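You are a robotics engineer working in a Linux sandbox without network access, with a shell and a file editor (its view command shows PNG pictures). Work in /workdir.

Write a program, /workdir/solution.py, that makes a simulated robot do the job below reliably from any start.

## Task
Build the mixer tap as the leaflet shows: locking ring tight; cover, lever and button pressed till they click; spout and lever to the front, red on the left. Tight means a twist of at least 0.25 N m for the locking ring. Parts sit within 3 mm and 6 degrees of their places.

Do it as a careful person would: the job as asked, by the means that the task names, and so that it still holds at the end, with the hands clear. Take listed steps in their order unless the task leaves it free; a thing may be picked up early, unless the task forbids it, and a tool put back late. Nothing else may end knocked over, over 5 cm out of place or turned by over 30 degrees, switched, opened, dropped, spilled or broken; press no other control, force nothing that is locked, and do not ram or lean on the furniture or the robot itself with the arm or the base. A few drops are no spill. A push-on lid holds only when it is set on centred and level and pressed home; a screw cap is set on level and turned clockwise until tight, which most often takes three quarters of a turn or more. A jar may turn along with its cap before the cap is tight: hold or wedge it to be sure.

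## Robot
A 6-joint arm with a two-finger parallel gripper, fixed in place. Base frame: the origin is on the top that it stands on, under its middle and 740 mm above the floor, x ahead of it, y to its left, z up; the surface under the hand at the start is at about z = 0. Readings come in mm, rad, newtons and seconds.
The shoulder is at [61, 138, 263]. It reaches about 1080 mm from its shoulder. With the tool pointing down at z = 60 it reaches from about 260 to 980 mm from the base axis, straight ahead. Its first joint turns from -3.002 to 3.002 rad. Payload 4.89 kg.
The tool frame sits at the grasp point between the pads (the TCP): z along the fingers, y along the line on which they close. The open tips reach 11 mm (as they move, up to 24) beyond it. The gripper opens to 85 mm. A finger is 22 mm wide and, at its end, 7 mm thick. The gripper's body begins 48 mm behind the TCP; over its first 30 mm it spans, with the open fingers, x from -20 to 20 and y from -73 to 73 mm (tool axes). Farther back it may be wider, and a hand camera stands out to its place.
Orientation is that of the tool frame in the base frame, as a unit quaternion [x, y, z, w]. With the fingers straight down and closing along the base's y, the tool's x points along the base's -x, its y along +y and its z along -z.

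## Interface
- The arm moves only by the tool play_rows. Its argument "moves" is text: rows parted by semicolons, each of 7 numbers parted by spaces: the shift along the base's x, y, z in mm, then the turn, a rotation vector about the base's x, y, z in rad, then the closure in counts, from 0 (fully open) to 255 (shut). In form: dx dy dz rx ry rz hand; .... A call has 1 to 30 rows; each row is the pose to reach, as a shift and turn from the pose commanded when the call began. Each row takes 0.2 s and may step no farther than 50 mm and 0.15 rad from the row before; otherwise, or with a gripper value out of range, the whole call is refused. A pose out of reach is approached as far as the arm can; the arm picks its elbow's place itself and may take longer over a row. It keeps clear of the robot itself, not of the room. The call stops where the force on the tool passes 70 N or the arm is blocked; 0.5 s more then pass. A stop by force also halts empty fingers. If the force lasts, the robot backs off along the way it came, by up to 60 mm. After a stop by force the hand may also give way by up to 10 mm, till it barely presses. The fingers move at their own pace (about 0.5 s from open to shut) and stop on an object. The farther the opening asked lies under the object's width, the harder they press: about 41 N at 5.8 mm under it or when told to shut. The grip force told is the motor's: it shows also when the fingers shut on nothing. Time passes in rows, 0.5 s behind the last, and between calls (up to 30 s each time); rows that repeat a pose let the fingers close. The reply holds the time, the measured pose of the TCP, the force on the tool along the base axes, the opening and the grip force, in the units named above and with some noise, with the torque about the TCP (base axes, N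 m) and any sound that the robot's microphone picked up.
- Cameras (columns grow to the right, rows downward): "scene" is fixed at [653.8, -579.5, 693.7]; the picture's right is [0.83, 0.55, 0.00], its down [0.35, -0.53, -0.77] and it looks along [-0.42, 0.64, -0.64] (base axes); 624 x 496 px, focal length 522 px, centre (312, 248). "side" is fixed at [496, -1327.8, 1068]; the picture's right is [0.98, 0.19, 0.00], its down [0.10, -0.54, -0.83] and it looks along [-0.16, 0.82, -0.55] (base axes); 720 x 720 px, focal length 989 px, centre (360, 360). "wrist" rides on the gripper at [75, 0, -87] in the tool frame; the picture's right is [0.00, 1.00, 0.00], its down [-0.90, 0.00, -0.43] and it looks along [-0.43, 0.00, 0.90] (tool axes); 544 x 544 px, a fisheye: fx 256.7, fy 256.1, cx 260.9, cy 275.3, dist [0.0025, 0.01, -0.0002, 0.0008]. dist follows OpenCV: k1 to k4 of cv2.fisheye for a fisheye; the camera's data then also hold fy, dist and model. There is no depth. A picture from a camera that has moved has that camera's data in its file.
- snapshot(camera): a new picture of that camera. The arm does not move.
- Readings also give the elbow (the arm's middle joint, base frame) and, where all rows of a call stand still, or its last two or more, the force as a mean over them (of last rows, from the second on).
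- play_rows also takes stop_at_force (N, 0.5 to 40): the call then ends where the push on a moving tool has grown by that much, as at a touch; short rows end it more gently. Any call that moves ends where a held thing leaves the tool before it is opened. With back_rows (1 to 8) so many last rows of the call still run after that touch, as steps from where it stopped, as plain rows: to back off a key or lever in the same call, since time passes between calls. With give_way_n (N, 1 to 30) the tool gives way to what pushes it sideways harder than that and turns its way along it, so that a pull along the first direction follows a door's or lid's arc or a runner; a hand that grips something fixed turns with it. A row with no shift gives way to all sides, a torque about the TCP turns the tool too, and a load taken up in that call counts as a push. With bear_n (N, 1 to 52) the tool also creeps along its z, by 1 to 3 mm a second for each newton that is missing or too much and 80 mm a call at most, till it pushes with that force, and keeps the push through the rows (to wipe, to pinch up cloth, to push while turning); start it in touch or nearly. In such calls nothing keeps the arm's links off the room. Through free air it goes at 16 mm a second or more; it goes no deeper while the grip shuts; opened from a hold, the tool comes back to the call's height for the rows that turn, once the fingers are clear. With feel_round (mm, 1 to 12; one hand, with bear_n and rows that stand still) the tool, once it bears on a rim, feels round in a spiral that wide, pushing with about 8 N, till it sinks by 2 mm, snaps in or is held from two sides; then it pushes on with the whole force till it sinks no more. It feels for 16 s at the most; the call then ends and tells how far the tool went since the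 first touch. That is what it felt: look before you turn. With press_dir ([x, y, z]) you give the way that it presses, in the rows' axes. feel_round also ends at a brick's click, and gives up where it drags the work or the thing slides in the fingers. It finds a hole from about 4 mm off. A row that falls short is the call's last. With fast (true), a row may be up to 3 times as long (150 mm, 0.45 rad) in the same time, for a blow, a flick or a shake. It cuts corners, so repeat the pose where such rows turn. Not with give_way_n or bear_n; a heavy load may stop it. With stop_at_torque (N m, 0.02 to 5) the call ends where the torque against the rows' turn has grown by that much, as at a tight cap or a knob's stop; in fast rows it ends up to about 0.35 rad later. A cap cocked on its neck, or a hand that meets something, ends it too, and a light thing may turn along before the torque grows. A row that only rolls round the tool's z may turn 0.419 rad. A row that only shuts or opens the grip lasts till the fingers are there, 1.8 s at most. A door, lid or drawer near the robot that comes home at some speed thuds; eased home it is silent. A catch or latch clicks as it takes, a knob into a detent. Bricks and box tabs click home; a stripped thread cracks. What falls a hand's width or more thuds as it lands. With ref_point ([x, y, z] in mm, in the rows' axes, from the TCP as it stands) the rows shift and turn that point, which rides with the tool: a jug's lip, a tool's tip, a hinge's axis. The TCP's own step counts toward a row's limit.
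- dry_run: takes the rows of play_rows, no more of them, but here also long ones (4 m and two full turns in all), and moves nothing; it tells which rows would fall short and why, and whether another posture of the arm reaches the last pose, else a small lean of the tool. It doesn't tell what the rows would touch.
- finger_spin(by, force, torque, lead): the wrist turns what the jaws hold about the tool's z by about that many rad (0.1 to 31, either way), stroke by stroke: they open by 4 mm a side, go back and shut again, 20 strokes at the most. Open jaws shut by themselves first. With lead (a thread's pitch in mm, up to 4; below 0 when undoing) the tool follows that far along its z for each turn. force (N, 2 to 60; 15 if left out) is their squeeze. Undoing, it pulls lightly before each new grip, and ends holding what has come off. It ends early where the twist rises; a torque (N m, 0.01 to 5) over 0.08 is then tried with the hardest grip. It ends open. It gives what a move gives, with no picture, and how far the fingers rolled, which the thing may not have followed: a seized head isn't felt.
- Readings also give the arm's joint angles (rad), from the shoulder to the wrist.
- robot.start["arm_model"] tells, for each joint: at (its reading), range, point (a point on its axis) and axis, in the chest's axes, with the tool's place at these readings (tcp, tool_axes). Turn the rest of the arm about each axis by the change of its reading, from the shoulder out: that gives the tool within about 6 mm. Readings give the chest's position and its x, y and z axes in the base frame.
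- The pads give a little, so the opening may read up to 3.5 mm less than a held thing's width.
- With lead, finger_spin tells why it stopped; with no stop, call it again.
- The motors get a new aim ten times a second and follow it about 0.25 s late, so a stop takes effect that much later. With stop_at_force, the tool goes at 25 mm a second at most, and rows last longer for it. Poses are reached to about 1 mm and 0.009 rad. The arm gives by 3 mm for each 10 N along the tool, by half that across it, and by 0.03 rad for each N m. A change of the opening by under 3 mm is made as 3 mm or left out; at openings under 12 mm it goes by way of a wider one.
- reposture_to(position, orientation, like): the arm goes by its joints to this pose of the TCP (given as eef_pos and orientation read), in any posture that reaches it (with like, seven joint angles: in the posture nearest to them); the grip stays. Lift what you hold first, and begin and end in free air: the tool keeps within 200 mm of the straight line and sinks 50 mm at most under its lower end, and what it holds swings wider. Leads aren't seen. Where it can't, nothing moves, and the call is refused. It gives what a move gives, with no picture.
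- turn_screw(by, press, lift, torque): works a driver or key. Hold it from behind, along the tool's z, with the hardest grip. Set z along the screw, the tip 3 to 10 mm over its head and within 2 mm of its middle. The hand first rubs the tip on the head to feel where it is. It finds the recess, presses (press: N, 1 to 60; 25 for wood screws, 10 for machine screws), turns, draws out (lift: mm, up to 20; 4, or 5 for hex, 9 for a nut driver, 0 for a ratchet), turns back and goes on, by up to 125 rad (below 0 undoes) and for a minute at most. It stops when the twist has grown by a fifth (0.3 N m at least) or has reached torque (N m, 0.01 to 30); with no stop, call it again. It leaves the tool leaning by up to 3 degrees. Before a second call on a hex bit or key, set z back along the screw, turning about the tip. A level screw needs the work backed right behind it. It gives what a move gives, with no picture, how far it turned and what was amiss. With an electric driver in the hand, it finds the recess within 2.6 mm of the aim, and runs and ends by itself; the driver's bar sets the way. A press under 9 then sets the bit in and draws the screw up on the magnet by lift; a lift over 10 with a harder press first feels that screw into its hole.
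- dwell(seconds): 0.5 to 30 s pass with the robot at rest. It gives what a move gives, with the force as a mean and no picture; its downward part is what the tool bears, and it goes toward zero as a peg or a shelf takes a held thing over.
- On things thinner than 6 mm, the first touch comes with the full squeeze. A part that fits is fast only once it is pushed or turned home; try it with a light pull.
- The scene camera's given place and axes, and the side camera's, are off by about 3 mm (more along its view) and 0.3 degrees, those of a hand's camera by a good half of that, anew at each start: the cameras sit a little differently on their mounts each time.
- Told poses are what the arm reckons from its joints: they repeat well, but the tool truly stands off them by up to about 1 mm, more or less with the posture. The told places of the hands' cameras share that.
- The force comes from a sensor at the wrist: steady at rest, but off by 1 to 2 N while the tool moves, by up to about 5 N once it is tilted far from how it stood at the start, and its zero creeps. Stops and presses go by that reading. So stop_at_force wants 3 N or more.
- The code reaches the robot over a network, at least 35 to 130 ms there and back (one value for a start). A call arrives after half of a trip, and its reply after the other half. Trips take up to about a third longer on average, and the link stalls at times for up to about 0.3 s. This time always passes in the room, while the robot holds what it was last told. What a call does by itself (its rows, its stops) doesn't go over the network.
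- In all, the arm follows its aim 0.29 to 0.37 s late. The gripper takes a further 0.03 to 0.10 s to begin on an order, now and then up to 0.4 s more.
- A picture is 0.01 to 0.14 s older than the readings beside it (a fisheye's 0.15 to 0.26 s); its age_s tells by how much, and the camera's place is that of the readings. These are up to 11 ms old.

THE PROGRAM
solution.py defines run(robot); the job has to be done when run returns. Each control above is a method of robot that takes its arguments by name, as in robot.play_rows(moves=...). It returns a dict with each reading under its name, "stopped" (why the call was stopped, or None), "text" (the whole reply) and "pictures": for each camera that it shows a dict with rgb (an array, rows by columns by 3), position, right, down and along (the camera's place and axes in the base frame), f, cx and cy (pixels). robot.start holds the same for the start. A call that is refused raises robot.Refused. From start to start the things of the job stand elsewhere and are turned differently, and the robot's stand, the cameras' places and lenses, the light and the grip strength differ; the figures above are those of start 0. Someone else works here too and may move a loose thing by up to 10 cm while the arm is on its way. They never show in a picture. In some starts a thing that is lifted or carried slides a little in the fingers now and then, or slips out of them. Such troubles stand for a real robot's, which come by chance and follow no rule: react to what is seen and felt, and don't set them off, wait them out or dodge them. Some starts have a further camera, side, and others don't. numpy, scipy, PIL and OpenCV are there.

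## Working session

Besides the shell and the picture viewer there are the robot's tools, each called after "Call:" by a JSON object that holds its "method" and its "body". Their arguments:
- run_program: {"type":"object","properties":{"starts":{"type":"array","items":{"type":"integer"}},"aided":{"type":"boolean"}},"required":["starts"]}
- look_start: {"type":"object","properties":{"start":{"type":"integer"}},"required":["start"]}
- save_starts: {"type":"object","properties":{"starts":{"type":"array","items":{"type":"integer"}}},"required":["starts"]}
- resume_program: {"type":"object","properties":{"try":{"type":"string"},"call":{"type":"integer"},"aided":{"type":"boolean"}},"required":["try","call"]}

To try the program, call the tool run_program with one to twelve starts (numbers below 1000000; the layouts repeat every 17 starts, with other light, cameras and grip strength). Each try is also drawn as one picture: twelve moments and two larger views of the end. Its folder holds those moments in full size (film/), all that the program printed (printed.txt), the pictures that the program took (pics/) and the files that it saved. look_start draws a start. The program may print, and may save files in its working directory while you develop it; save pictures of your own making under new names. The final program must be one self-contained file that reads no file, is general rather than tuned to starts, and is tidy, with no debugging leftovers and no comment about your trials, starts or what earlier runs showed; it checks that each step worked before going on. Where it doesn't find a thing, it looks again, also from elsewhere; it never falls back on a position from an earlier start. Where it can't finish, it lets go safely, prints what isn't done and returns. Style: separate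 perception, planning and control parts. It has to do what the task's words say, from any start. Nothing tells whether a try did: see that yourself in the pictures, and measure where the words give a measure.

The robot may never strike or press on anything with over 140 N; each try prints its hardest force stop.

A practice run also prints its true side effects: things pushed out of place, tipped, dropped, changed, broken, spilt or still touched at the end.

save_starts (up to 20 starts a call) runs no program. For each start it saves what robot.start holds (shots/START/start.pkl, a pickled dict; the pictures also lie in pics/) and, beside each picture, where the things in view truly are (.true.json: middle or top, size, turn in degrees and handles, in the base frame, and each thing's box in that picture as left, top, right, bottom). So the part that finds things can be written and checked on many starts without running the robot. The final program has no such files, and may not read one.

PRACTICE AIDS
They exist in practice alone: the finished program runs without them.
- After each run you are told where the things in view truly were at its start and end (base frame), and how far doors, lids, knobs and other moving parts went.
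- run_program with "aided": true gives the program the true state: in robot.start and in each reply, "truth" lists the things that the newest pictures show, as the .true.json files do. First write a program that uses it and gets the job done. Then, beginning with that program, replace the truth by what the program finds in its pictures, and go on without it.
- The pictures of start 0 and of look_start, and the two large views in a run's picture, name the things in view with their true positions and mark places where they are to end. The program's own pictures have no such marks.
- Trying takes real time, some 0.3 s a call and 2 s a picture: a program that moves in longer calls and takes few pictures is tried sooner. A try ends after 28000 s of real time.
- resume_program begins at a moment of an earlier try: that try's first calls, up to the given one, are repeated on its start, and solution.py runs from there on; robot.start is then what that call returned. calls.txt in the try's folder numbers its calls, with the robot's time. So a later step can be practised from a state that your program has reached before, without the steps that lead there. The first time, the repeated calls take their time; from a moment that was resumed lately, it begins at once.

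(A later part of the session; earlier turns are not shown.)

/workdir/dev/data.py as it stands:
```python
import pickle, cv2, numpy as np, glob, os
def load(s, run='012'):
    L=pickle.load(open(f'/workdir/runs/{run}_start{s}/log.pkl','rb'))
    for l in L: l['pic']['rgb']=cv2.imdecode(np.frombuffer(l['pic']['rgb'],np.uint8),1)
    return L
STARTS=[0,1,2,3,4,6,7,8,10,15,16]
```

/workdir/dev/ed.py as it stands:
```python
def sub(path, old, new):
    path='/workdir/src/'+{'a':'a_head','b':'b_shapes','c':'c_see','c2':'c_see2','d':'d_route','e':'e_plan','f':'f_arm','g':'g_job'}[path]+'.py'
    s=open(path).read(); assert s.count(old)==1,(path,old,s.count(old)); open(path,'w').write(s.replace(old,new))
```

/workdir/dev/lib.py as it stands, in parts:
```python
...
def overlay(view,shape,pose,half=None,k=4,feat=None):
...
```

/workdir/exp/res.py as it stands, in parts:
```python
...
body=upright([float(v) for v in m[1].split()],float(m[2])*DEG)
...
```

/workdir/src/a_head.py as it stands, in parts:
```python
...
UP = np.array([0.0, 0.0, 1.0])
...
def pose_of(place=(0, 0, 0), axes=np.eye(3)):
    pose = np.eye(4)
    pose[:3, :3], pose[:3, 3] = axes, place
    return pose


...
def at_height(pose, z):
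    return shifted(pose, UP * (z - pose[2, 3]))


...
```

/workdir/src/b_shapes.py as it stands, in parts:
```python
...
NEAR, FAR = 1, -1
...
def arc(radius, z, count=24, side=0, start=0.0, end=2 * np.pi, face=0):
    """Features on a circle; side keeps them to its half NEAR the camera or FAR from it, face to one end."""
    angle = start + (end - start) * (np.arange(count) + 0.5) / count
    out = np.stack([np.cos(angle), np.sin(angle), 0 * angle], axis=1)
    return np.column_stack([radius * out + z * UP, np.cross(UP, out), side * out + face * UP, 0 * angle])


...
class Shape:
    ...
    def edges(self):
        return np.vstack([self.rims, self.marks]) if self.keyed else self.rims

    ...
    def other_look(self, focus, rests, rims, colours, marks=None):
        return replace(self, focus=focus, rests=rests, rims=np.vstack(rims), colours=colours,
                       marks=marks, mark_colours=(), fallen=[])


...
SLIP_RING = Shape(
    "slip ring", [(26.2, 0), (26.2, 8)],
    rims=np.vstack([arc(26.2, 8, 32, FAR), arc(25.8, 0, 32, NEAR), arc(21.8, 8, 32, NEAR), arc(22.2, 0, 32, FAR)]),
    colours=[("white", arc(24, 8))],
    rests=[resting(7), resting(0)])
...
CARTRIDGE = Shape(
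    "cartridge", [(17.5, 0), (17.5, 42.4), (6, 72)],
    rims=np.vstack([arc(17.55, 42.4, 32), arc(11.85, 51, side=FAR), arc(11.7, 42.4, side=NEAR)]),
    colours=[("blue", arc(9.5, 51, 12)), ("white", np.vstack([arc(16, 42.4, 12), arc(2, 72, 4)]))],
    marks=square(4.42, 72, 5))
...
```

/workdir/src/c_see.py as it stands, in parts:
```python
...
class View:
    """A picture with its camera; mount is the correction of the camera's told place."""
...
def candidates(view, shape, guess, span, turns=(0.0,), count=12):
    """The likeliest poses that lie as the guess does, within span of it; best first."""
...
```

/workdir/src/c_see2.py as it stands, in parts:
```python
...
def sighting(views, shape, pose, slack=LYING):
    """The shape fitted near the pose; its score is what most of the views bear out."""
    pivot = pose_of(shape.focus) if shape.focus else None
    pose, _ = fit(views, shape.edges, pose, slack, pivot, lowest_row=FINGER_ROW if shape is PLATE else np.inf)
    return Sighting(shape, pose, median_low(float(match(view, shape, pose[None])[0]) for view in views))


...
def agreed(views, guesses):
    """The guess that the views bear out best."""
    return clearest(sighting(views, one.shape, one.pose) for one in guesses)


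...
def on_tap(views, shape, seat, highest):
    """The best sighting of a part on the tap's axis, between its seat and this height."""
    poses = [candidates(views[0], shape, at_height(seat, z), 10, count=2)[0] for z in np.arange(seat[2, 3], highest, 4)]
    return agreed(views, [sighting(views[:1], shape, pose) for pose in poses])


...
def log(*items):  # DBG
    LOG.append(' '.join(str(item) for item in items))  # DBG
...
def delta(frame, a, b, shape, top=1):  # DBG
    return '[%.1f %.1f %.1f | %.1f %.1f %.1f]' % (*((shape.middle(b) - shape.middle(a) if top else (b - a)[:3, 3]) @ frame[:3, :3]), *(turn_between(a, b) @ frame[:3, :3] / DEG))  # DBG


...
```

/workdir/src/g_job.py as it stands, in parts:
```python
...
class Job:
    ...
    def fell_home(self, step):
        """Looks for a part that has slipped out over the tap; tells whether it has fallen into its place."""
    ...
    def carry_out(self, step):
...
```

```bash
cd /workdir && cat src/d_route.py src/e_plan.py
```

```text
# ------------------------------------------------------------------ planning: what is in the way
# Obstacles are upright columns, one row each: x, y, radius, height of the top.

FIRST_AXIS = np.array([60.0, 0.0])
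WRIST_OFFSET = 131.0
STAND = np.array([(x, y, 20, 100) for x in range(-100, 131, 23) for y in range(-195, 111, 17)
                  if x == 130 or y in (-195, 111)], float)


def hull(shape):
    """Points on the outside of a part."""
    features = [arc(radius, z, 16) for radius, z in shape.profile]
    if shape.bar_tip:
        length, half_width, z = shape.bar_tip
        features += [line((shape.radius, side, 0.6 * z), (length + 5, side, z), 9) for side in (-half_width, half_width)]
    return np.vstack(features)[:, :3]


def columns(shape, pose):
    """Columns that enclose a part."""
    if tilt_of(pose) > 40 * DEG:
        return np.insert(apply(pose, hull(shape)), 2, 8, axis=1)
    spots = [(0, 0, shape.height, shape.radius)]
    if shape.bar_tip:
        length, half_width, z = shape.bar_tip
        spots += [(x, 0, z, half_width + 2) for x in np.linspace(shape.radius, length - 5, 9)]
    spots = np.array(spots, float)
    return np.insert(apply(pose, spots[:, :3]), 2, spots[:, 3], axis=1)


def leaflet_columns(body):
    """The leaflet leans back from a line behind the tap."""
    spots = apply(body, [(-95 - back, side, min(20 + 2 * back, 270))
                         for back in range(0, 181, 20) for side in range(-290, 291, 29)])
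    return np.insert(spots, 2, 18, axis=1)


def hand_points(opening):
    """Points on the underside of the fingers, the gripper's body and the camera, in the tool's frame."""
    half, tip = opening / 2, tip_reach(opening)
    profile = [(11, half, tip), (11, half + 7.5, tip), (11, half + 9, tip - 18), (14, half + 14, tip - 30),
               (19, half + 24, tip - 45), (19, half / 2 + 46, -35), (20, 63 + opening / 8.5, -48), (38, 20, -48)]
    points = [(x * along, y * side, z) for x, y, z in profile for along in (-1, 0, 1) for side in (-1, 1)]
    return np.array(points + [(x, y, -65) for x in (60, 100) for y in (-25, 0, 25)])


def load_points(shape):
    """Points of a part that is carried, with room for its bar to sag."""
    points = hull(shape)
    return np.vstack([points, points - np.outer(np.maximum(points[:, 0] - shape.radius, 0), UP) / 4])


def first_joint(place):
    x, y = np.asarray(place)[:2] - FIRST_AXIS
    return np.arctan2(y, x) - np.arcsin(min(1.0, WRIST_OFFSET / np.hypot(x, y)))


def wrist_centre(tool):
    return apply(tool, -UP * 242)


def swept(tool, points):
    """These points of the tool, and points on the underside of the wrist's housings, in the base frame."""
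    centre = wrist_centre(tool)
    across = unit(first_joint(centre) + np.pi / 2)
    link = np.cross(across, tool[:3, 2])
    inner = centre + 100 * link / np.linalg.norm(link)
    housings = np.array([centre + 80 * tool[:3, 2], centre, inner, inner - WRIST_OFFSET * across])
    shell = np.vstack([arc(45, -35, 6)[:, :3], -60 * UP])
    return np.vstack([apply(tool, points), (housings[:, None] + shell).reshape(-1, 3)])


def gaps(points, obstacles):
    """Level and upright distance from each point to each column."""
    level = np.linalg.norm(points[:, None, :2] - obstacles[:, :2], axis=2) - obstacles[:, 2]
    return level, points[:, None, 2] - obstacles[:, 3]


def clearance(points, obstacles):
    return np.maximum(*gaps(points, obstacles)).min()


def everywhere(height):
    """One column that covers the whole worktop."""
    return np.array([(0, 0, 5000, height)], float)


def safe_height(pose, points, obstacles):
    """The lowest TCP height here at which these points of the tool pass over everything."""
    level, above = gaps(swept(pose, points), obstacles)
    return pose[2, 3] + np.max(14 - above[level < 28])


# ------------------------------------------------------------------ planning: routes

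ROLL_LIMIT = 2.85
INNER_RADIUS = 295.0


def radius_of(place):
    return np.linalg.norm(np.asarray(place)[:2] - FIRST_AXIS)


def neutral_yaw(place):
    """The tool's heading at this place when the wrist's roll is in the middle of its range."""
    return first_joint(place) + np.pi


def ceiling(place):
    """How high the TCP may be here before the elbow leans back into the pole on the robot's stand."""
    forearm = np.sqrt(max(radius_of(place) ** 2 - WRIST_OFFSET ** 2, 0)) - 25
    return 439 - np.sqrt(392 ** 2 - forearm ** 2) if first_joint(place) > 0.42 and forearm < 392 else np.inf


def split_tool(pose):
    """The wrist's roll and the remaining lean (a rotation vector in tool axes) of a tool pose."""
    _, _, z, w = Rotation.from_matrix(pose[:3, :3] @ np.diag([1.0, -1.0, -1.0])).as_quat()
    yaw = 2 * np.arctan2(z, w)
    lean = Rotation.from_matrix(tool_pose((0, 0, 0), yaw)[:3, :3].T @ pose[:3, :3]).as_rotvec()
    return wrap(neutral_yaw(pose[:3, 3]) - yaw), lean


def outward(place, distance):
    return place + np.append(place[:2] - FIRST_AXIS, 0) * distance / radius_of(place)


def route(start, goal, points, obstacles):
    """Waypoints: straight up, over the obstacles and round the robot, straight down."""
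    (roll0, lean0), (roll1, lean1) = split_tool(start), split_tool(goal)
    a, b = start[:3, 3], goal[:3, 3]
    length = np.linalg.norm((b - a)[:2])
    shares = np.linspace(0, 1, int(max(length / 25, abs(roll1 - roll0) / 0.25)) + 2)
    places = a + np.outer(shares, b - a)
    detours = 1.5 * length * np.minimum(shares, 1 - shares)

    def pose_at(place, share):
        level = tool_pose(place, neutral_yaw(place) - roll0 - (roll1 - roll0) * share)
        return level @ pose_of(axes=turn(lean0 + (lean1 - lean0) * share))

    for _ in range(3):
        floors = np.array([safe_height(pose_at(*at), points, obstacles) for at in zip(places, shares)])
        floors = np.minimum(np.maximum.accumulate(floors), np.maximum.accumulate(floors[::-1])[::-1])
        for k, floor in enumerate(floors):
            while detours[k] > 5 and (radius_of(places[k]) < INNER_RADIUS or ceiling(places[k]) < floor):
                places[k], detours[k] = outward(places[k], 5), detours[k] - 5
    places[:, 2] = np.maximum(floors, np.minimum(places[:, 2], [ceiling(place) for place in places]))
    return [pose_at(*at) for at in zip(places, shares)] + [goal]


def blend(start, end, share):
    place = start[:3, 3] + (end[:3, 3] - start[:3, 3]) * share
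    return pose_of(place, turn(turn_between(start, end) * share) @ start[:3, :3])


def in_steps(start, waypoints, step, swing=0.13):
    """The way through the waypoints, cut into poses no more than step and swing apart."""
    way = [start, *waypoints]
    sizes = [max(np.linalg.norm(b[:3, 3] - a[:3, 3]) / step, np.linalg.norm(turn_between(a, b)) / swing, 1e-6)
             for a, b in zip(way, way[1:])]
    ends = np.cumsum([0, *sizes])
    count = int(np.ceil(ends[-1]))
    spots = np.interp(np.arange(1, count) * ends[-1] / count, ends, np.arange(len(way)))
    return [blend(way[int(spot)], way[int(spot) + 1], spot % 1) for spot in spots] + [way[-1]]


def viewpoints(target, height, turns=(0, -1, 1, -2, 2), setbacks=(75, 115, 155)):
    """Tool poses from which the hand camera sees the target; with a setback of 75 it is right above it."""
    for setback in setbacks:
        for angle in turns:
            yaw = neutral_yaw(target) + angle
            place = target - unit(yaw) * setback
            place = outward(place, max(INNER_RADIUS - radius_of(place), 0))
            yield tool_pose((*place[:2], max(min(height, ceiling(place)), 0.7 * height)), yaw)


# ------------------------------------------------------------------ planning: the steps and their grasps

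ANY_WAY = np.arange(0, 360, 15) * DEG
CLEAR_OF_BAR = np.array([0, 15, -15, 30, -30, 180, 165, -165, 150, -150]) * DEG
OVER_BAR = np.array([90, 80, 100, -90, -80, -100]) * DEG  # one finger over the bar, so that it can't sag
ON_FLATS = np.array([0, 90, 180, 270]) * DEG


@dataclass(eq=False)
class Step:
    """One step of the leaflet. Heights are those of the part's underside, unless said otherwise."""
    shape: Shape
    width: float        # the opening read when the part is held
    tips: float         # the fingertips' height above the part's underside
    grips: np.ndarray   # headings of the tool, from the part's front, at which it can be held
    entry: float        # the height at which it first meets the tap
    release: float      # the height at which it is let go
    seat: float         # the height at which it ends
    spread: float       # the opening at which the fingertips touch its top
    waist: tuple = ()   # where it is held when it has fallen over: x, z and the width there
    clicks: bool = False

    @property
    def opening(self):
        return self.width + 13

    @property
    def wide_opening(self):
        """The opening that goes round the part when it has fallen over."""
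        return self.waist[2] + (26 if self.waist[0] else 18)

    @property
    def engaged(self):
        """How far short of the release it may stop and still be sure to be on the tap."""
        return 0.4 * (self.entry - self.release)

    @property
    def pads(self):
        """The middle of the pads' touch on the part, in the tool's frame."""
        return UP * (tip_reach(self.width) - (self.shape.height - self.tips) / 2)


STEPS = [
    Step(SLIP_RING, 53.0, 1.5, ANY_WAY, entry=105, release=51, seat=35, spread=45),
    Step(SPOUT, 52.0, 41.0, OVER_BAR, entry=105, release=43, seat=43, spread=46, waist=(0, 48, 52)),
    Step(CARTRIDGE, 9.2, 54.0, ON_FLATS, entry=105, release=75, seat=75, spread=0, waist=(0, 30, 36)),
    Step(LOCKING_RING, 50.0, 8.0, ANY_WAY, entry=122, release=100, seat=96, spread=28, waist=(0, 12, 50)),
    Step(COVER, 58.5, 8.0, ANY_WAY, entry=121, release=97, seat=96, spread=28, waist=(0, 15, 58), clicks=True),
    Step(LEVER, 39.5, 8.0, CLEAR_OF_BAR, entry=147, release=132, seat=131, spread=0, waist=(38, 26.5, 11.5), clicks=True),
    Step(BUTTON, 17.9, 8.5, ANY_WAY, entry=159, release=152, seat=152, spread=0, waist=(0, 10, 18), clicks=True),
]
SPOUT_STEP, BUTTON_STEP = STEPS[1], STEPS[6]


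def grip_on(step, yaw, lean):
    """The tool's pose in the part's frame when it holds the part."""
    pads = tool_pose(UP * (step.tips + 4 + 8 * abs(lean)), yaw, lean)
    return pads @ pose_of(UP * (4 - tip_reach(step.width)))


# To turn a part on the tap: the tool's pose in the part's frame, and the opening to ask for there.
HANDLES = {SPOUT_STEP: (tool_pose((114, 0, 43), 0, -0.45) @ pose_of(-UP * 18), 28),
           BUTTON_STEP: (grip_on(BUTTON_STEP, 0, 0), 8)}


def sits_right(step, pose):
    """Whether a part at this pose in the tap body's frame only needs to be made fast."""
    askew = step.shape.keyed and abs(heading(pose)) > 6 * DEG
    return pose[2, 3] < step.release + step.engaged and tilt_of(pose) < 6 * DEG and not askew


def sameness(tool, failed):
    """The cost of a grasp for putting the fingers in much the same places as those that have failed."""
    return sum(25 * ramp(abs(tool[:3, 1] @ other[:3, 1]), 0.5, 1) * ramp(np.linalg.norm((tool - other)[:3, 3]), 14, 0)
               for other in failed)


def levelled(shape, pose):
    """The part's pose raised just off its support and set upright."""
    middle = apply(pose, UP * shape.height / 3)
    return upright(middle + UP * (2 + shape.radius * np.sin(tilt_of(pose)) - shape.height / 3), heading(pose))


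def over_tap(step, held, body, height):
    """The tool's pose that has the held part on the tap's axis at this height, facing the front."""
    tool = body @ pose_of(UP * height) @ np.linalg.inv(held)
    if step.shape.keyed:
        return tool
    return nudge(np.r_[0, 0, 0, UP * (heading(body) - heading(tool))], body[:3, 3]) @ tool


def grasps(step, pose, body, obstacles, failed):
    """Ways to hold the part, as tool poses in its frame; the roomiest and most upright come first."""
    options = []
    hand = hand_points(step.opening)
    for yaw in step.grips:
        for lean in (0, 0.2, -0.2, 0.4, -0.4, 0.55, -0.55):
            grip = grip_on(step, yaw, lean)
            at_tap = over_tap(step, np.linalg.inv(grip), body, step.seat)
            rolls = [abs(split_tool(tool)[0]) for tool in (pose @ grip, at_tap)]
            room = clearance(swept(pose @ grip, hand), obstacles)
            if max(rolls) < ROLL_LIMIT:
                cost = (60 * abs(lean) - min(room, 14) - 4 * min(room, 2) + 0.5 * rolls[0]
                        + 1.5 * abs(wrap(heading(at_tap) - heading(body))) + sameness(pose @ grip, failed))
                options.append((cost, grip))
    return [grip for _, grip in sorted(options, key=lambda option: option[0])]


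# ------------------------------------------------------------------ planning: standing a fallen part up
# The part is taken with the hand leant one way and set down with it leant the other way. What is
# upside down gets onto its side in one go and onto its feet in the next.

BAR_FACE = turn([0, -13 * DEG, 0]) @ UP


def lowest(pose, points):
    return apply(pose, points)[:, 2].min()


def waist_grips(step, pose, axis):
    """Tool poses that hold a fallen part so that it can be turned about this level axis, each with its cost."""
    x, z, width = step.waist
    hand, ground = hand_points(width), lowest(pose, hull(step.shape))
    by_bar = x > 0
    closing = pose[:3, :3] @ BAR_FACE if by_bar else axis
    leans, slides = ([0], (-7, 0, 7)) if by_bar else (np.arange(-4, 5) * 0.2, (-6, -3, 0, 3, 6))
    for side, lean, slide, depth in product((-1, 1), leans, slides, (3, 5, 8)):
        tool = tool_pose(apply(pose, (x, 0, z)), np.arctan2(closing[1], closing[0]) + side * np.pi / 2, lean)
        tool = tool @ pose_of((slide, 0, depth - tip_reach(width)))
        on_bar = step.shape is SPOUT and lowest(np.linalg.inv(pose) @ tool, hand[:12]) < step.tips
        if lowest(tool, hand) > ground + 1 and lowest(tool, hand[-6:]) > ground + 10 and not on_bar:
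            yield 12 * abs(lean) - 2 * min(depth, 11 - abs(slide)), tool


def raised(step, pose, tool, axis):
    """The held part's pose turned up as far as the hand can set it down, with the cost of that."""
    outside, hand = hull(step.shape), hand_points(step.waist[2])
    hand[:, 2] += 6 * (hand[:, 2] < 0)
    options = []
    for tilt in (0, 8, 16, 24, 30, 36, 42, 80, 90, 100, 110):
        turned = nudge(np.r_[0, 0, 0, axis * (tilt_of(pose) - tilt * DEG)], step.shape.middle(pose)) @ pose
        turned = shifted(turned, UP * (lowest(pose, outside) - lowest(turned, outside)))
        put = turned @ np.linalg.inv(pose) @ tool
        drop = max(lowest(pose, outside) + 1 - lowest(put, hand), 0)
        if tilt * DEG < tilt_of(pose) - 0.5 and drop < 10:
            options.append((0.6 * tilt + 3 * drop + 25 * max(2.1 - tilt_of(put), 0), shifted(turned, UP * drop)))
    return min(options, key=lambda option: option[0], default=(np.inf, pose))


def strain(tool, points, obstacles):
    """The cost of a leant pose of the tool: for things in the way, for the wrist's roll and for a tight elbow."""
    place = wrist_centre(tool) - UP * 242
    roll = abs(split_tool(pose_of(place, tool[:3, :3]))[0])
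    room = clearance(swept(tool, points), np.vstack([obstacles, everywhere(-12)]))
    cramped = max(INNER_RADIUS + 30 - radius_of(place), 0) + max(place[2] + 80 - ceiling(place), 0)
    return 10 * max(8 - room, 0) + roll + 100 * max(roll - 2.3, 0) + 0.5 * cramped


def rightings(step, pose, places, obstacles, failed):
    """Ways to stand a fallen part up at one of the places, best first: where the tool takes it and sets it down."""
    axis = np.cross(pose[:3, 2], UP)
    axes = [unit(angle) for angle in ANY_WAY[::2]] if tilt_of(pose) > 150 * DEG else [axis / np.linalg.norm(axis)]
    hand, outside, plans, options = hand_points(step.wide_opening), hull(step.shape), [], []
    for axis in axes:
        for grip_cost, tool in waist_grips(step, pose, axis):
            cost, turned = raised(step, pose, tool, axis)
            plans.append((grip_cost + cost + strain(tool, hand, obstacles) + sameness(tool, failed), tool, turned))
    for cost, tool, turned in sorted(plans, key=lambda plan: plan[0])[:12]:
        held = np.linalg.inv(tool) @ pose
        points = np.vstack([hand, apply(held, outside)])
        for spin, place in product(spun(step.shape, turned, ANY_WAY[::2]), places):
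            foot = np.append(apply(spin, UP * step.shape.height / 2)[:2], lowest(pose, outside))
            put = shifted(spin, place - foot) @ np.linalg.inv(held)
            swing = abs(split_tool(put)[0] - split_tool(tool)[0])
            options.append((cost + swing + strain(put, points, obstacles), tool, put))
    return [(tool, put) for cost, tool, put in sorted(options, key=lambda option: option[0]) if cost < np.inf]
```

```bash
cd /workdir && cat src/f_arm.py; cat exp/drop.py exp/res.py; cat dev/ed.py; ls dev exp runs
```

```text
# ------------------------------------------------------------------ control: the arm

GIVE = 0.3  # mm that the arm yields for each newton along the tool


class Setback(Exception):
    """A step went wrong and has to be begun again."""


class GiveUp(Exception):
    """The job can't be finished."""


class Arm:
    """Absolute moves on top of play_rows; keeps track of the commanded pose."""

    def __init__(self, robot):
        self.robot = robot
        self.reading = robot.start
        self.adopt_measured()
        self.asked = self.width
        self.free_force = 0.0
        self.clicked = False

    @property
    def closure(self):
        """The gripper's counts for the opening asked."""
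        return int(round(np.interp(self.asked, [0, 17.9, 35.3, 52.1, 65.2, 85.1], [255, 200, 150, 100, 60, 0])))

    @property
    def measured(self):
        return pose_of(self.reading["eef_pos"], Rotation.from_quat(self.reading["orientation"]).as_matrix())

    @property
    def width(self):
        return self.reading["grip_width"]

    @property
    def z(self):
        return self.reading["eef_pos"][2]

    @property
    def push(self):
        """How hard the tool presses down."""
        return self.reading["wrist_force"][2] - self.free_force

    @property
    def heard(self):
        return " ".join(text for text in self.reading["text"].splitlines() if text.startswith("heard"))

    def holds(self):
        return self.reading["gripper_force"] > 5 and self.width > max(self.asked + 4, 3)

    def note(self, reply):
        self.reading = reply
        self.clicked |= "snap" in self.heard or "click" in self.heard
        extra = [t for t in reply['text'].splitlines() if not t.startswith(('time_s', 'eef_pos', 'orientation', 'wrist_force', 'moment', 'grip_width', 'gripper_force', 'joint', 'elbow', 'chest', 'mean', 'picture', 'truth'))]  # DBG
        log('      t%.0f %s F%s w%.1f %s' % (reply['time_s'], np.round(reply['eef_pos'], 1), np.round(reply['wrist_force'], 1), self.width, ' / '.join(extra).replace('the commanded pose now lies on the row', '').replace('the force on the tool changed by as much as was asked', 'FORCE')[:200]))  # DBG
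        return reply

    def adopt_measured(self):
        self.pose, self.samples = self.measured, 0

    def rows(self, poses):
        return "; ".join(
            "%.2f %.2f %.2f %.5f %.5f %.5f %d"
            % (*(pose[:3, 3] - self.pose[:3, 3]), *turn_between(self.pose, pose), self.closure)
            for pose in poses)

    def send(self, poses, **options):
        """One call; False if it was stopped."""
        reply = self.note(self.robot.play_rows(moves=self.rows(poses), **options))
        self.pose = poses[-1]
        return not reply["stopped"]

    def play(self, poses):
        """Runs through the poses in free air; False if the arm was stopped or fell short."""
        for first in range(0, len(poses), 15):
            arrived = self.send(poses[first:first + 15])
            off = np.linalg.norm(self.measured[:3, 3] - self.pose[:3, 3])
            if not arrived or off > 4 or np.linalg.norm(turn_between(self.pose, self.measured)) > 0.03:
                self.adopt_measured()
                return False
            self.samples = min(self.samples + 1, 5)
            self.pose = blend(self.pose, self.measured, 1 / self.samples)
        return True

    def follow(self, waypoints, step=36.0):
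        return self.play(in_steps(self.pose, waypoints, step) + [waypoints[-1]])

    def settle(self, pose):
        """A short move that ends exactly at the pose, also after the tool was pushed aside."""
        for _ in range(3):
            self.follow([pose], 6.0)
            if np.linalg.norm((self.measured - pose)[:3, 3]) < 0.9:
                break

    def reaches(self, *ways):
        """Whether the arm can go these ways, one after the other."""
        stride = sum(map(len, ways)) // (30 - 3 * len(ways)) + 1
        some = [pose for way in ways for pose in way[:-2:stride] + way[-2:]]
        return "every row is in reach" in self.robot.dry_run(moves=self.rows(some))["text"]

    def lower(self, z, force, step):
        """Straight down from free air to this height; False if it met something before."""
        self.free_force = self.reading["wrist_force"][2]
        poses = in_steps(self.pose, [at_height(self.pose, z)], step)
        for first in range(0, len(poses), 30):
            if not self.send(poses[first:first + 30], stop_at_force=force):
                self.pose = at_height(self.pose, self.z - GIVE * max(self.push, 0))
                return False
        return True

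    def bear(self, force, rows=6, spin=0.0, **options):
        """Presses straight down with this force, perhaps turning, and then stops pressing."""
        poses = [self.pose @ upright((0, 0, 0), spin * (k + 1) / rows) for k in range(rows)]
        self.send(poses, bear_n=force, press_dir=[0, 0, -1], **options)
        pressed = self.z
        for _ in range(3):
            if self.push > 2.5:
                self.send([shifted(self.pose, UP * GIVE * self.push)] * 2)
        self.adopt_measured()
        return pressed

    def rise(self, z, step=15.0):
        """Straight up to this height, out of whatever the tool is touching."""
        return z <= self.pose[2, 3] or self.follow([at_height(self.pose, z)], step)

    def set_opening(self, opening):
        self.asked = opening
        self.send([self.pose] * 2)

    def spin(self, angle, torque, lead):
        """Screws what the jaws hold; tells how far it went and whether the torque was reached."""
        reply = self.note(self.robot.finger_spin(by=angle, force=30, torque=torque, lead=lead))
        self.adopt_measured()
        self.asked = self.width
        return abs(reply["fingers rolled"]), "torque asked" in (reply["stopped"] or "")

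    def picture(self, camera="wrist"):
        log('      picture')  # DBG
        reply = self.robot.snapshot(camera=camera)
        for t in reply.get('truth', []):  # DBG
            old = TRUTH.get(t['name']); TRUTH[t['name']] = t  # DBG
            if old and np.linalg.norm(np.subtract(t['centre'], old['centre'])) > 2.5: log('   TRUTH', t['name'], old['centre'], '->', t['centre'], 'yaw', old['yaw'], t['yaw'], 'tilt', t['tilt'])  # DBG
        return reply["pictures"][camera]

DROPPED=set()
_feed=Job.feed
def feed(self, step, goal):
    if step not in DROPPED:
        DROPPED.add(step)
        self.arm.follow([shifted(goal, UP * (step.entry - step.release + DROP))], 12.0)
        log('DROP', step.shape.name)
        self.arm.set_opening(step.opening)
        raise Setback('dropped on purpose')
    return _feed(self, step, goal)
Job.feed=feed
DROP=18
def work(job):
    job.survey()
    for step in STEPS:
        job.carry_out(step)
        if step.clicks: print('fast', step.shape.name, job.is_fast(step)); job.back_out()
    job.turn_back(SPOUT_STEP, 0.0)
    for step, a in ((SPOUT_STEP, 0.45), (BUTTON_STEP, -0.3)):
        arm, (handle, opening) = job.arm, HANDLES[step]
        way = [job.seat_of(step) @ upright((0, 0, 0), angle) @ handle for angle in np.linspace(0, a, 12)]
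        arm.asked = opening + 22
        job.go(way[0] @ pose_of(-UP * 110)); arm.follow(way[:1], 8.0); arm.set_opening(opening); arm.follow(way, 3.0)
        arm.set_opening(opening + 22); arm.follow([arm.pose @ pose_of(-UP * 110)], 15.0)
    job.straighten(); print('built')
# res.py RUN START FIRST_STEP [extra.py]: solution.py = library + resumed job
import sys,os,glob,re
sys.path.insert(0,'/workdir/dev')
from lib import *
run,s,k=sys.argv[1],int(sys.argv[2]),int(sys.argv[3])
L=load(s,run); mount=L[-1]['mount']
m=re.search(r'^body \[(.*?)\] (\S+)',open(f'/workdir/runs/{run}_start{s}/log.txt').read(),re.M)
body=upright([float(v) for v in m[1].split()],float(m[2])*DEG)
src=''.join(open(f).read() for f in sorted(glob.glob('/workdir/src/[a-z]_*.py')))
extra=open(sys.argv[4]).read() if len(sys.argv)>4 else '''
def work(job):
    rest=[step for step in STEPS if step not in job.built]
    job.survey()
    for step in rest: job.carry_out(step)
    job.straighten(); print("built")
'''
src+=extra+f'''
OTHER_PLACES=[]; TRIES=8
def run(robot):
    job = Job(robot)
    job.mount=np.array({mount.tolist()}); job.body=np.array({body.tolist()})
    job.fixtures = np.vstack([STAND, leaflet_columns(job.body)]); job.built=STEPS[:{k}]
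    try:
        job.back_out()
        work(job)
    except (Setback, GiveUp, robot.Refused) as trouble:
        print('STOP',trouble); job.let_go()
    finally:
        import pickle; pickle.dump(RECORD, open('log.pkl', 'wb')); open('log.txt', 'w').write('\\n'.join(LOG) + '\\n')
'''
open('/workdir/solution.py','w').write(src)
def sub(path, old, new):
    path='/workdir/src/'+{'a':'a_head','b':'b_shapes','c':'c_see','c2':'c_see2','d':'d_route','e':'e_plan','f':'f_arm','g':'g_job'}[path]+'.py'
    s=open(path).read(); assert s.count(old)==1,(path,old,s.count(old)); open(path,'w').write(s.replace(old,new))
dev:
base.py
base2.py
cam.py
data.py
ed.py
ev.py
fit.py
g1.py
g2.py
g3.py
g4.py
lib.py
m5.npy
mont.py
mounts.pkl
pm.py
sum.py
t1.py
t10.py
t11.py
t12.py
t13.py
t14.py
t2.py
t3.py
t4.py
t5.py
t6.py
t7.py
t8.py
t9.py
v1.py
v2.py
v3.py
v4.py
v5.py
v6.py
v7.py
v8.py
v9.py

exp:
drop.py
e1.py
e2.py
mk.sh
res.py
topple.py
topple2.py
twist.py

runs:
002_start5
003_start5
004_start5
005_start5
006_start5
007_start5
008_start5
009_start5
010_start5
011_start5
012_start0
012_start1
012_start10
012_start15
012_start16
012_start2
012_start3
012_start4
012_start6
012_start7
012_start8
012_start9
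013_start5
014_start17
014_start18
014_start19
014_start20
014_start23
014_start25
014_start26
014_start32
015_start19
016_start17
016_start19
016_start20
016_start25
017_start21
017_start22
017_start24
017_start27
017_start28
017_start29
017_start30
017_start31
017_start33
017_start34
017_start35
017_start37
018_start33
019_start33
020_start34
021_start33
022_start35
023_start20
023_start21
023_start22
023_start28
023_start29
023_start33
023_start34
023_start35
023_start37
023_start38
024_start21
025_start21
026_start33
027_start33
028_start33
029_start33
030_start33
031_start20
032_start29
033_start20
034_start33
```

```bash
cd /workdir && cat dev/lib.py dev/sum.py; grep -v '^      ' runs/034_start33/log.txt | cut -c1-200 | head -40
```

```text
import sys,glob
exec(''.join(open(f).read() for f in sorted(glob.glob('/workdir/src/[abc]_*.py'))))
from data import *
from cam import tile
TN={'tap body':(BODY,22.5),'slip ring':(SLIP_RING,0),'swivel spout':(SPOUT,51),'ceramic cartridge':(CARTRIDGE,1.5),'locking ring':(LOCKING_RING,0),'dome cover':(COVER,0),'tap lever':(LEVER,40),'index button':(BUTTON,0)}
def true_pose(T,n):
    t=T[n];sh,off=TN[n];f=np.radians(t['yaw']-90)
    return upright(np.array(t['centre'])*[1,1,0]-unit(f)*off,f)@(shifted(sh.rests[0],UP*8) if sh is not BODY else np.eye(4))
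def overlay(view,shape,pose,half=None,k=4,feat=None):
    P,_,sh=view.facing(pose[None],shape.edges if feat is None else feat);u=view.project(P)[sh]
    c=(u.max(0)+u.min(0))/2; half=half or int(np.ptp(u,axis=0).max()/2+12); k=400/(2*half)
    u0=c-half
    M=np.array([[k,0,-k*u0[0]],[0,k,-k*u0[1]]],float)
    im=cv2.warpAffine(np.clip(view.image*165,0,255).astype(np.uint8),M,(400,400),flags=cv2.INTER_CUBIC)
    for q in (u-u0)*k:
        if np.all(np.abs(q)<5000): cv2.circle(im,(int(round(q[0]*8)),int(round(q[1]*8))),10,(255,0,255),-1,cv2.LINE_AA,3)
    return im
import sys,re,glob
# compact digest of logs: sum.py RUN [starts...]
run=sys.argv[1]
for d in sorted(glob.glob(f'/workdir/runs/{run}_start*'),key=lambda d:int(d.split('start')[1])):
    s=d.split('start')[1]
    if len(sys.argv)>2 and s not in sys.argv[2:]: continue
    try: T=open(d+'/log.txt').read().splitlines()
    except Exception: print('==',s,'no log'); continue
    out=[]
    for t in T:
        u=t.strip()
        if u.startswith('STEP'): out.append('\n  '+u[5:9]+':')
        elif u.startswith('hand'):
            m=re.search(r'kept (\S+) \[(.*?)\] slid (\S+) \[(.*?)\]',u); k,sl=float(m[1]),float(m[3])
            v=(m[4] if sl>k+0.06 else m[2]).replace('|','').split()
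            out.append(('SLID%.2f>%.2f'%(sl,k) if sl>k+0.06 else 'k%.2f'%k)+'(%s %s %s p%s y%s)'%(v[0],v[1],v[2],v[4],v[5]))
        elif u.startswith('lowered'): out.append('L'+u.split()[-1])
        elif u.startswith('felt'): out.append('F'+u.split()[-1])
        elif u.startswith('top gap'): out.append('T'+u.split()[-1])
        elif u.startswith('pressed'): out.append('P'+u.split()[-1])
        elif u.startswith('grip') and u.split()[4]!='0': out.append('lean'+u.split()[4])
        elif u.startswith(('rolled','Trying','fast','swing','on tap')): out.append(u.replace('Trying again: the ','!!'))
        elif u.startswith('plate'):
            v=re.search(r'\[(.*?)\]',u)[1].replace('|','').split()
            if abs(float(v[0]))+abs(float(v[1]))>2.5: out.append('PLATE(%s,%s)'%(v[0],v[1]))
        elif u.startswith('search'): out.append('S')
        elif u.startswith('stand up'): out.append('UP('+re.search(r'tilt (.*?) \[',u)[1]+')')
        elif u.startswith('spot'):
            if float(re.search(r' (\d\.\d\d) ',u)[1])<0.55: out.append('s'+re.search(r' (\d\.\d\d) ',u)[1])
            v=re.findall(r'\[(.*?)\]',u)[-1].replace('|','').split()
            if abs(float(v[0]))+abs(float(v[1]))>10: out.append('MOVED(%s,%s)'%(v[0],v[1]))
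        elif 'left the tool' in u: out.append('LEFT@z'+re.search(r'\[(.*?)\]',u)[1].split()[2])
        if 'heard' in u: out.append('<'+re.search(r'heard: ([^/]*)',u)[1].strip()+'>')
    print('==',s,' '.join(out))
survey {'slip ring': ([227, 398, 24], 0.91), 'cover': ([234, -311, 38], 0.77), 'spout': ([372, 288, 61], 0.76), 'locking ring': ([234, -194, 33], 0.7), 'button': ([319, -108, 23], 0.67), 'cartridge': 
STEP slip ring
   spot slip ring 0.84 [226.7 397.   22.4] tilt 0.9 [0.94, 0.84] [-0.6 -0.6 -1.9 | -0.5 0.3 1.9]
   grip yaw -135 lean 0 room 43.4
   above 0.84 last 0.81 [226.7 396.8  22.1] tilt 0.7 [0.0 -0.2 -0.3 | 0.6 -0.5 0.3]
   settled 0.84 [-0.2 -0.0 0.9 | -0.7 -0.4 -0.0]
   TRUTH slip ring [226.0, 396.0, 19.0] -> [354.0, 80.0, 128.0] yaw -83.0 -132.0 tilt 0
   plate 0.56 [0.0 -0.4 -0.0 | -0.0 0.0 0.0]
   hand slip ring kept 0.67 [-0.4 0.1 -0.3 | -0.1 -0.0 -0.0] slid 0.68 [-0.2 0.1 -0.6 | -0.1 -0.2 -0.0]
DROP slip ring
Trying again: dropped on purpose.
STEP slip ring
   TRUTH slip ring [354.0, 80.0, 128.0] -> [353.0, 80.0, 39.0] yaw -132.0 -135.0 tilt 0
   plate 0.74 [-0.0 0.4 0.0 | -0.0 -0.0 -0.0]
   plate 0.77 [0.1 -0.2 -0.0 | -0.0 0.0 0.0]
   on tap 0.26 [0.4 0.4 -1.7 | 0.1 0.9 10.1]
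   search slip ring [290. 238.  80.] []
   search slip ring [354.  80. 145.] []
   search slip ring [227. 397.  15.] []
   search slip ring [290. 238.  80.] []
   search slip ring [354.  80. 145.] []
   search slip ring [227. 397.  15.] []
   search slip ring [306. 370.  -0.] []
   search slip ring [ 303. -210.   -0.] []
   search slip ring [306. 370.  -0.] []
   search slip ring [ 303. -210.   -0.] []
```

```bash
cd /workdir && cat dev/data.py; cat > dev/w1.py <<'EOF'
from lib import *
L=load(33,'034')
ims=[]
for r in L:
    if r['tag']=='seated':
        v=View(r['pic'],r['mount']); seat=r['body']@pose_of(UP*35)
        ims.append(overlay(v,SLIP_RING,seat,half=90)); ims.append(overlay(v,SLIP_RING,seat,half=90,feat=SLIP_RING.edges[:1]))
from PIL import Image
Image.fromarray(np.vstack([np.hstack(ims[:2]),np.hstack(ims[2:4])])).save('/workdir/pics/w1.png')
EOF
cd dev && python3 w1.py
```

```text
import pickle, cv2, numpy as np, glob, os
def load(s, run='012'):
    L=pickle.load(open(f'/workdir/runs/{run}_start{s}/log.pkl','rb'))
    for l in L: l['pic']['rgb']=cv2.imdecode(np.frombuffer(l['pic']['rgb'],np.uint8),1)
    return L
STARTS=[0,1,2,3,4,6,7,8,10,15,16]
```

View /workdir/pics/w1.png

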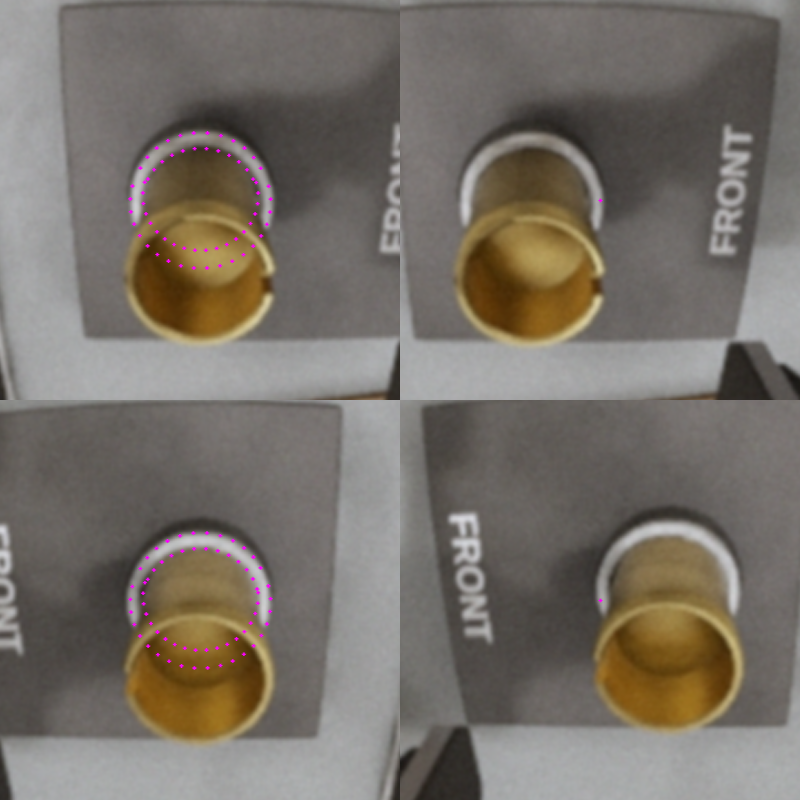

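```bash
cd /workdir/dev && python3 - <<'EOF'
from ed import sub
sub('b','''    fallen: list = field''','''    on_post: "Shape" = None     # how it looks on the tap, if the post hides much of it
    fallen: list = field''')
sub('b','''CARTRIDGE.in_hand = CARTRIDGE.other_look(''','''SLIP_RING.on_post = SLIP_RING.other_look(
    None, [], [arc(25.8, 0, 48, NEAR), arc(21.8, 8, 48, NEAR)], [("white", arc(24, 8, 32, NEAR))])
CARTRIDGE.in_hand = CARTRIDGE.other_look(''')
sub('c2','''    poses = [candidates(views[0], shape, at_height(seat, z), 10, count=2)[0] for z in np.arange(seat[2, 3], highest, 4)]
    return agreed(views, [sighting(views[:1], shape, pose) for pose in poses])''',
'''    look, heights = shape.on_post or shape, np.arange(seat[2, 3], highest, 4)
    poses = [candidates(views[0], look, at_height(seat, z), 10, count=2)[0] for z in heights]
    return agreed(views, [sighting(views[:1], look, pose) for pose in poses])''')
EOF
cat > w2.py <<'EOF'
from lib import *
import glob
for d in sorted(glob.glob('/workdir/runs/0[23]*_start*/log.pkl')):
    run,s=d.split('/')[-2].split('_start')
    try: L=load(s,run)
    except Exception as e: continue
    R=[r for r in L if r['tag']=='seated' and r['shape']=='tap body']
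    if len(R)<2: continue
    V=[View(r['pic'],r['mount']) for r in R[:2]]
    seat=R[1]['body']@pose_of(UP*35)
    o=on_tap(V,SLIP_RING,seat,109)
    print(run,s,'%.2f'%o.score,delta(seat,seat,o.pose,SLIP_RING),R[1]['truth'].get('slip ring',{}).get('centre'))
EOF
python3 w2.py
```

```text
034 33 0.75 [0.4 0.3 0.5 | -0.3 0.5 -7.7] [353.0, 80.0, 39.0]
```

```bash
cd /workdir && python3 - <<'EOF'
s=open('exp/drop.py').read()
s=s.replace('''        job.carry_out(step)
        if step.clicks''','''        job.lost_at=[job.body[:3,3]]; log('ABSENT', step.shape.name); print('absent', step.shape.name, job.fell_home(step)); job.lost_at=[]
        job.carry_out(step)
        if step.clicks''')
open('exp/drop.py','w').write(s)
EOF
python3 exp/res.py 023 33 0 exp/drop.py
```

```text
(no output)
```

Call:
{"method": "resume_program", "body": {"try": "023_start33", "call": 17, "aided": true}}

```text
start 33: the program ran to its end; ended at 437 s after 152 calls; force stops 0; side effects: none; picture: runs/035_start33/film.png
truly, at the start (base frame, mm): slip ring middle [226.0, 396.0, 19.0], turned -83.0 degrees; swivel spout middle [323.0, 282.0, 35.0], turned -83.0 degrees; ceramic cartridge middle [372.0, 405.0, 44.0], turned 92.0 degrees; locking ring middle [234.0, -193.0, 21.0], turned 112.0 degrees; dome cover middle [234.0, -311.0, 23.0], turned 151.0 degrees; tap lever middle [372.0, -240.0, 30.0], turned 111.0 degrees; index button middle [319.0, -108.0, 16.0], turned -101.0 degrees; spout board middle [293.0, 339.0, 19.0], turned -83.0 degrees; tap body middle [331.0, 80.0, 53.0], turned -90.0 degrees; leaflet middle [551.0, 63.0, 133.0], turned -91.0 degrees
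truly, at the end (base frame, mm): slip ring middle [353.0, 80.0, 39.0], turned -134.0 degrees; swivel spout middle [280.0, 81.0, 60.0], turned -91.0 degrees; ceramic cartridge middle [372.0, 405.0, 44.0], turned 92.0 degrees; locking ring middle [234.0, -193.0, 21.0], turned 112.0 degrees; dome cover middle [234.0, -311.0, 23.0], turned 151.0 degrees; tap lever middle [372.0, -240.0, 30.0], turned 111.0 degrees; index button middle [319.0, -108.0, 16.0], turned -101.0 degrees; tap body middle [331.0, 80.0, 53.0], turned -90.0 degrees; leaflet middle [551.0, 63.0, 133.0], turned -91.0 degrees; lever board middle [314.0, -210.0, 11.0], turned -90.0 degrees; spout board middle [293.0, 339.0, 19.0], turned -83.0 degrees
absent slip ring False
Trying again: dropped on purpose.
absent spout False
Trying again: dropped on purpose.
STOP the spout is nowhere to be seen
```

```bash
cd /workdir && grep -v '^      ' runs/035_start33/log.txt | cut -c1-220 | sed -n 2,70p
```

```text
ABSENT slip ring
   plate 0.76 [-0.1 0.5 0.0 | -0.0 -0.0 -0.0]
   plate 0.78 [-0.1 -0.4 -0.0 | -0.0 0.0 0.0]
   on tap 0.17 [-0.3 -0.1 -3.1 | -0.7 -0.3 -0.1]
STEP slip ring
   spot slip ring 0.83 [226.7 397.   22.4] tilt 0.6 [0.92, 0.83] [-0.6 0.1 -1.6 | -0.4 0.1 -4.5]
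   grip yaw -120 lean 0 room 49.5
   above 0.83 last 0.83 [226.8 396.7  22.2] tilt 1.5 [0.1 -0.3 -0.2 | 1.0 0.4 -0.7]
   settled 0.84 [-0.2 0.1 0.8 | -1.2 -0.9 0.0]
   TRUTH slip ring [226.0, 396.0, 19.0] -> [353.0, 79.0, 128.0] yaw -83.0 -138.0 tilt 1
   plate 0.55 [0.3 -0.2 -0.0 | -0.0 0.0 -0.0]
   hand slip ring kept 0.63 [-0.1 0.4 -0.2 | -0.1 -0.1 -0.1] slid 0.66 [-0.2 0.5 -0.0 | -0.1 -1.9 -0.1]
DROP slip ring
Trying again: dropped on purpose.
STEP slip ring
   TRUTH slip ring [353.0, 79.0, 128.0] -> [353.0, 80.0, 39.0] yaw -138.0 -134.0 tilt 0
   plate 0.75 [-0.2 0.1 -0.0 | 0.0 0.0 -0.0]
   plate 0.77 [0.2 0.2 -0.0 | -0.0 0.0 0.0]
   on tap 0.77 [0.2 -0.1 0.7 | -0.1 0.4 -7.7]
ABSENT spout
   plate 0.79 [-0.2 0.2 0.0 | 0.0 -0.0 -0.1]
   plate 0.82 [0.1 -0.7 -0.0 | -0.0 0.0 0.1]
   on tap 0.06 [-8.4 4.3 25.9 | 0.6 0.7 -123.9]
STEP spout
   spot spout 0.68 [373.2 288.2  59.8] tilt 4.1 [0.72, 0.68] [1.2 0.4 -1.5 | 2.7 -0.6 -0.1]
   grip yaw 80 lean 0 room 32.1
   above 0.72 last 0.77 [373.2 288.3  59.9] tilt 3.8 [0.0 0.1 0.0 | -0.1 0.3 0.1]
   settled 0.70 [-0.1 -0.3 1.4 | -2.0 0.0 -0.0]
   TRUTH swivel spout [323.0, 282.0, 35.0] -> [303.0, 80.0, 151.0] yaw -83.0 -90.0 tilt 1
   plate 0.61 [0.5 0.7 -0.0 | -0.0 0.0 -0.1]
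   hand spout kept 0.66 [0.4 -0.2 0.3 | -0.3 0.1 -0.1] slid 0.65 [0.4 -0.5 0.6 | -0.2 0.5 -0.0]
DROP spout
Trying again: dropped on purpose.
STEP spout
   TRUTH swivel spout [303.0, 80.0, 151.0] -> [280.0, 81.0, 60.0] yaw -90.0 -91.0 tilt 60
   plate 0.69 [-0.5 0.5 0.0 | -0.0 -0.0 0.1]
   plate 0.71 [0.3 -0.9 -0.0 | -0.0 0.0 -0.1]
   on tap 0.19 [3.9 4.3 10.1 | 0.8 1.5 3.6]
   search spout [365. 184.  97.] []
   search spout [353.  80. 185.] []
   search spout [376. 288.   9.] []
   search spout [365. 184.  97.] [([284, 2, 62], 3, 0.36), ([293, 1, 66], 24, 0.33)]
   spot spout 0.04 [283.2  11.   61.9] tilt 1.6 [0.04, 0.15] [-0.7 9.0 0.2 | 1.1 -1.2 -5.9]
   search spout [353.  80. 185.] [([208, -31, 62], 2, 0.32)]
   spot spout 0.03 [204.7 -23.2  62.4] tilt 3.0 [0.11, 0.03] [-3.0 7.9 0.9 | 0.9 0.5 85.6]
   search spout [376. 288.   9.] []
   search spout [306. 370.   0.] []
   search spout [ 303. -210.   -0.] []
   search spout [306. 370.   0.] [([342, 183, 27], 78, 0.41), ([368, 168, 61], 3, 0.34), ([368, 179, 63], 3, 0.32)]
   spot spout 0.04 [316.2 177.9  44.1] tilt 90.7 [0.31, 0.04] [-33.4 -63.6 9.9 | 160.2 -18.2 -28.5]
   spot spout 0.05 [374.2 164.8  63.2] tilt 3.6 [0.07, 0.05] [6.4 -3.1 1.8 | 0.9 0.3 101.6]
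   spot spout 0.03 [319.3 167.4  43.6] tilt 89.7 [0.3, 0.03] [-53.5 -29.9 -11.1 | -1.8 -108.5 115.2]
   search spout [ 303. -210.   -0.] [([372, -21, 26], 89, 0.46), ([375, -21, 29], 104, 0.45), ([387, -23, 30], 99, 0.4)]
   spot spout 0.18 [364.8 -18.8  27.2] tilt 89.3 [0.18, 0.18] [-12.3 -3.1 1.3 | -0.1 -0.5 -7.9]
   spot spout 0.18 [364.5 -19.1  27.4] tilt 88.8 [0.19, 0.18, 0.0] [-12.5 -3.4 0.9 | -0.2 0.5 -7.8]
   spot spout 0.07 [395.8 -15.6  29.3] tilt 98.4 [0.08, 0.07] [-7.4 -5.5 -6.3 | 3.0 5.8 -21.6]
```

View /workdir/runs/035_start33/film.png

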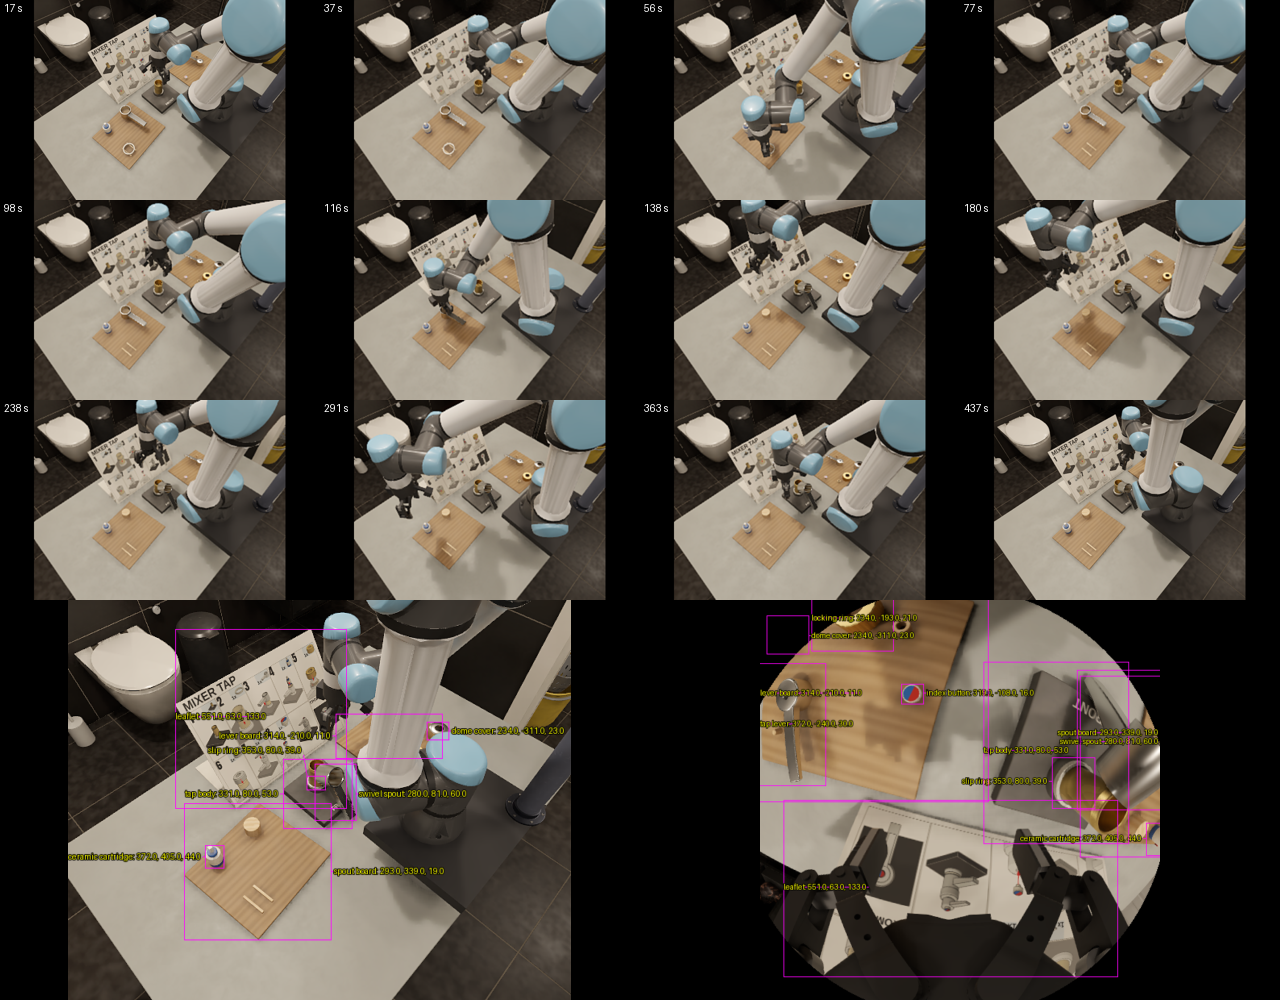

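```bash
cd /workdir && sed -i 's/^DROPPED=set()/DROPPED={STEPS[0],STEPS[1]}/; s/^DROP=18/DROP=10/' exp/drop.py && python3 exp/res.py 023 33 0 exp/drop.py
```

```text
(no output)
```

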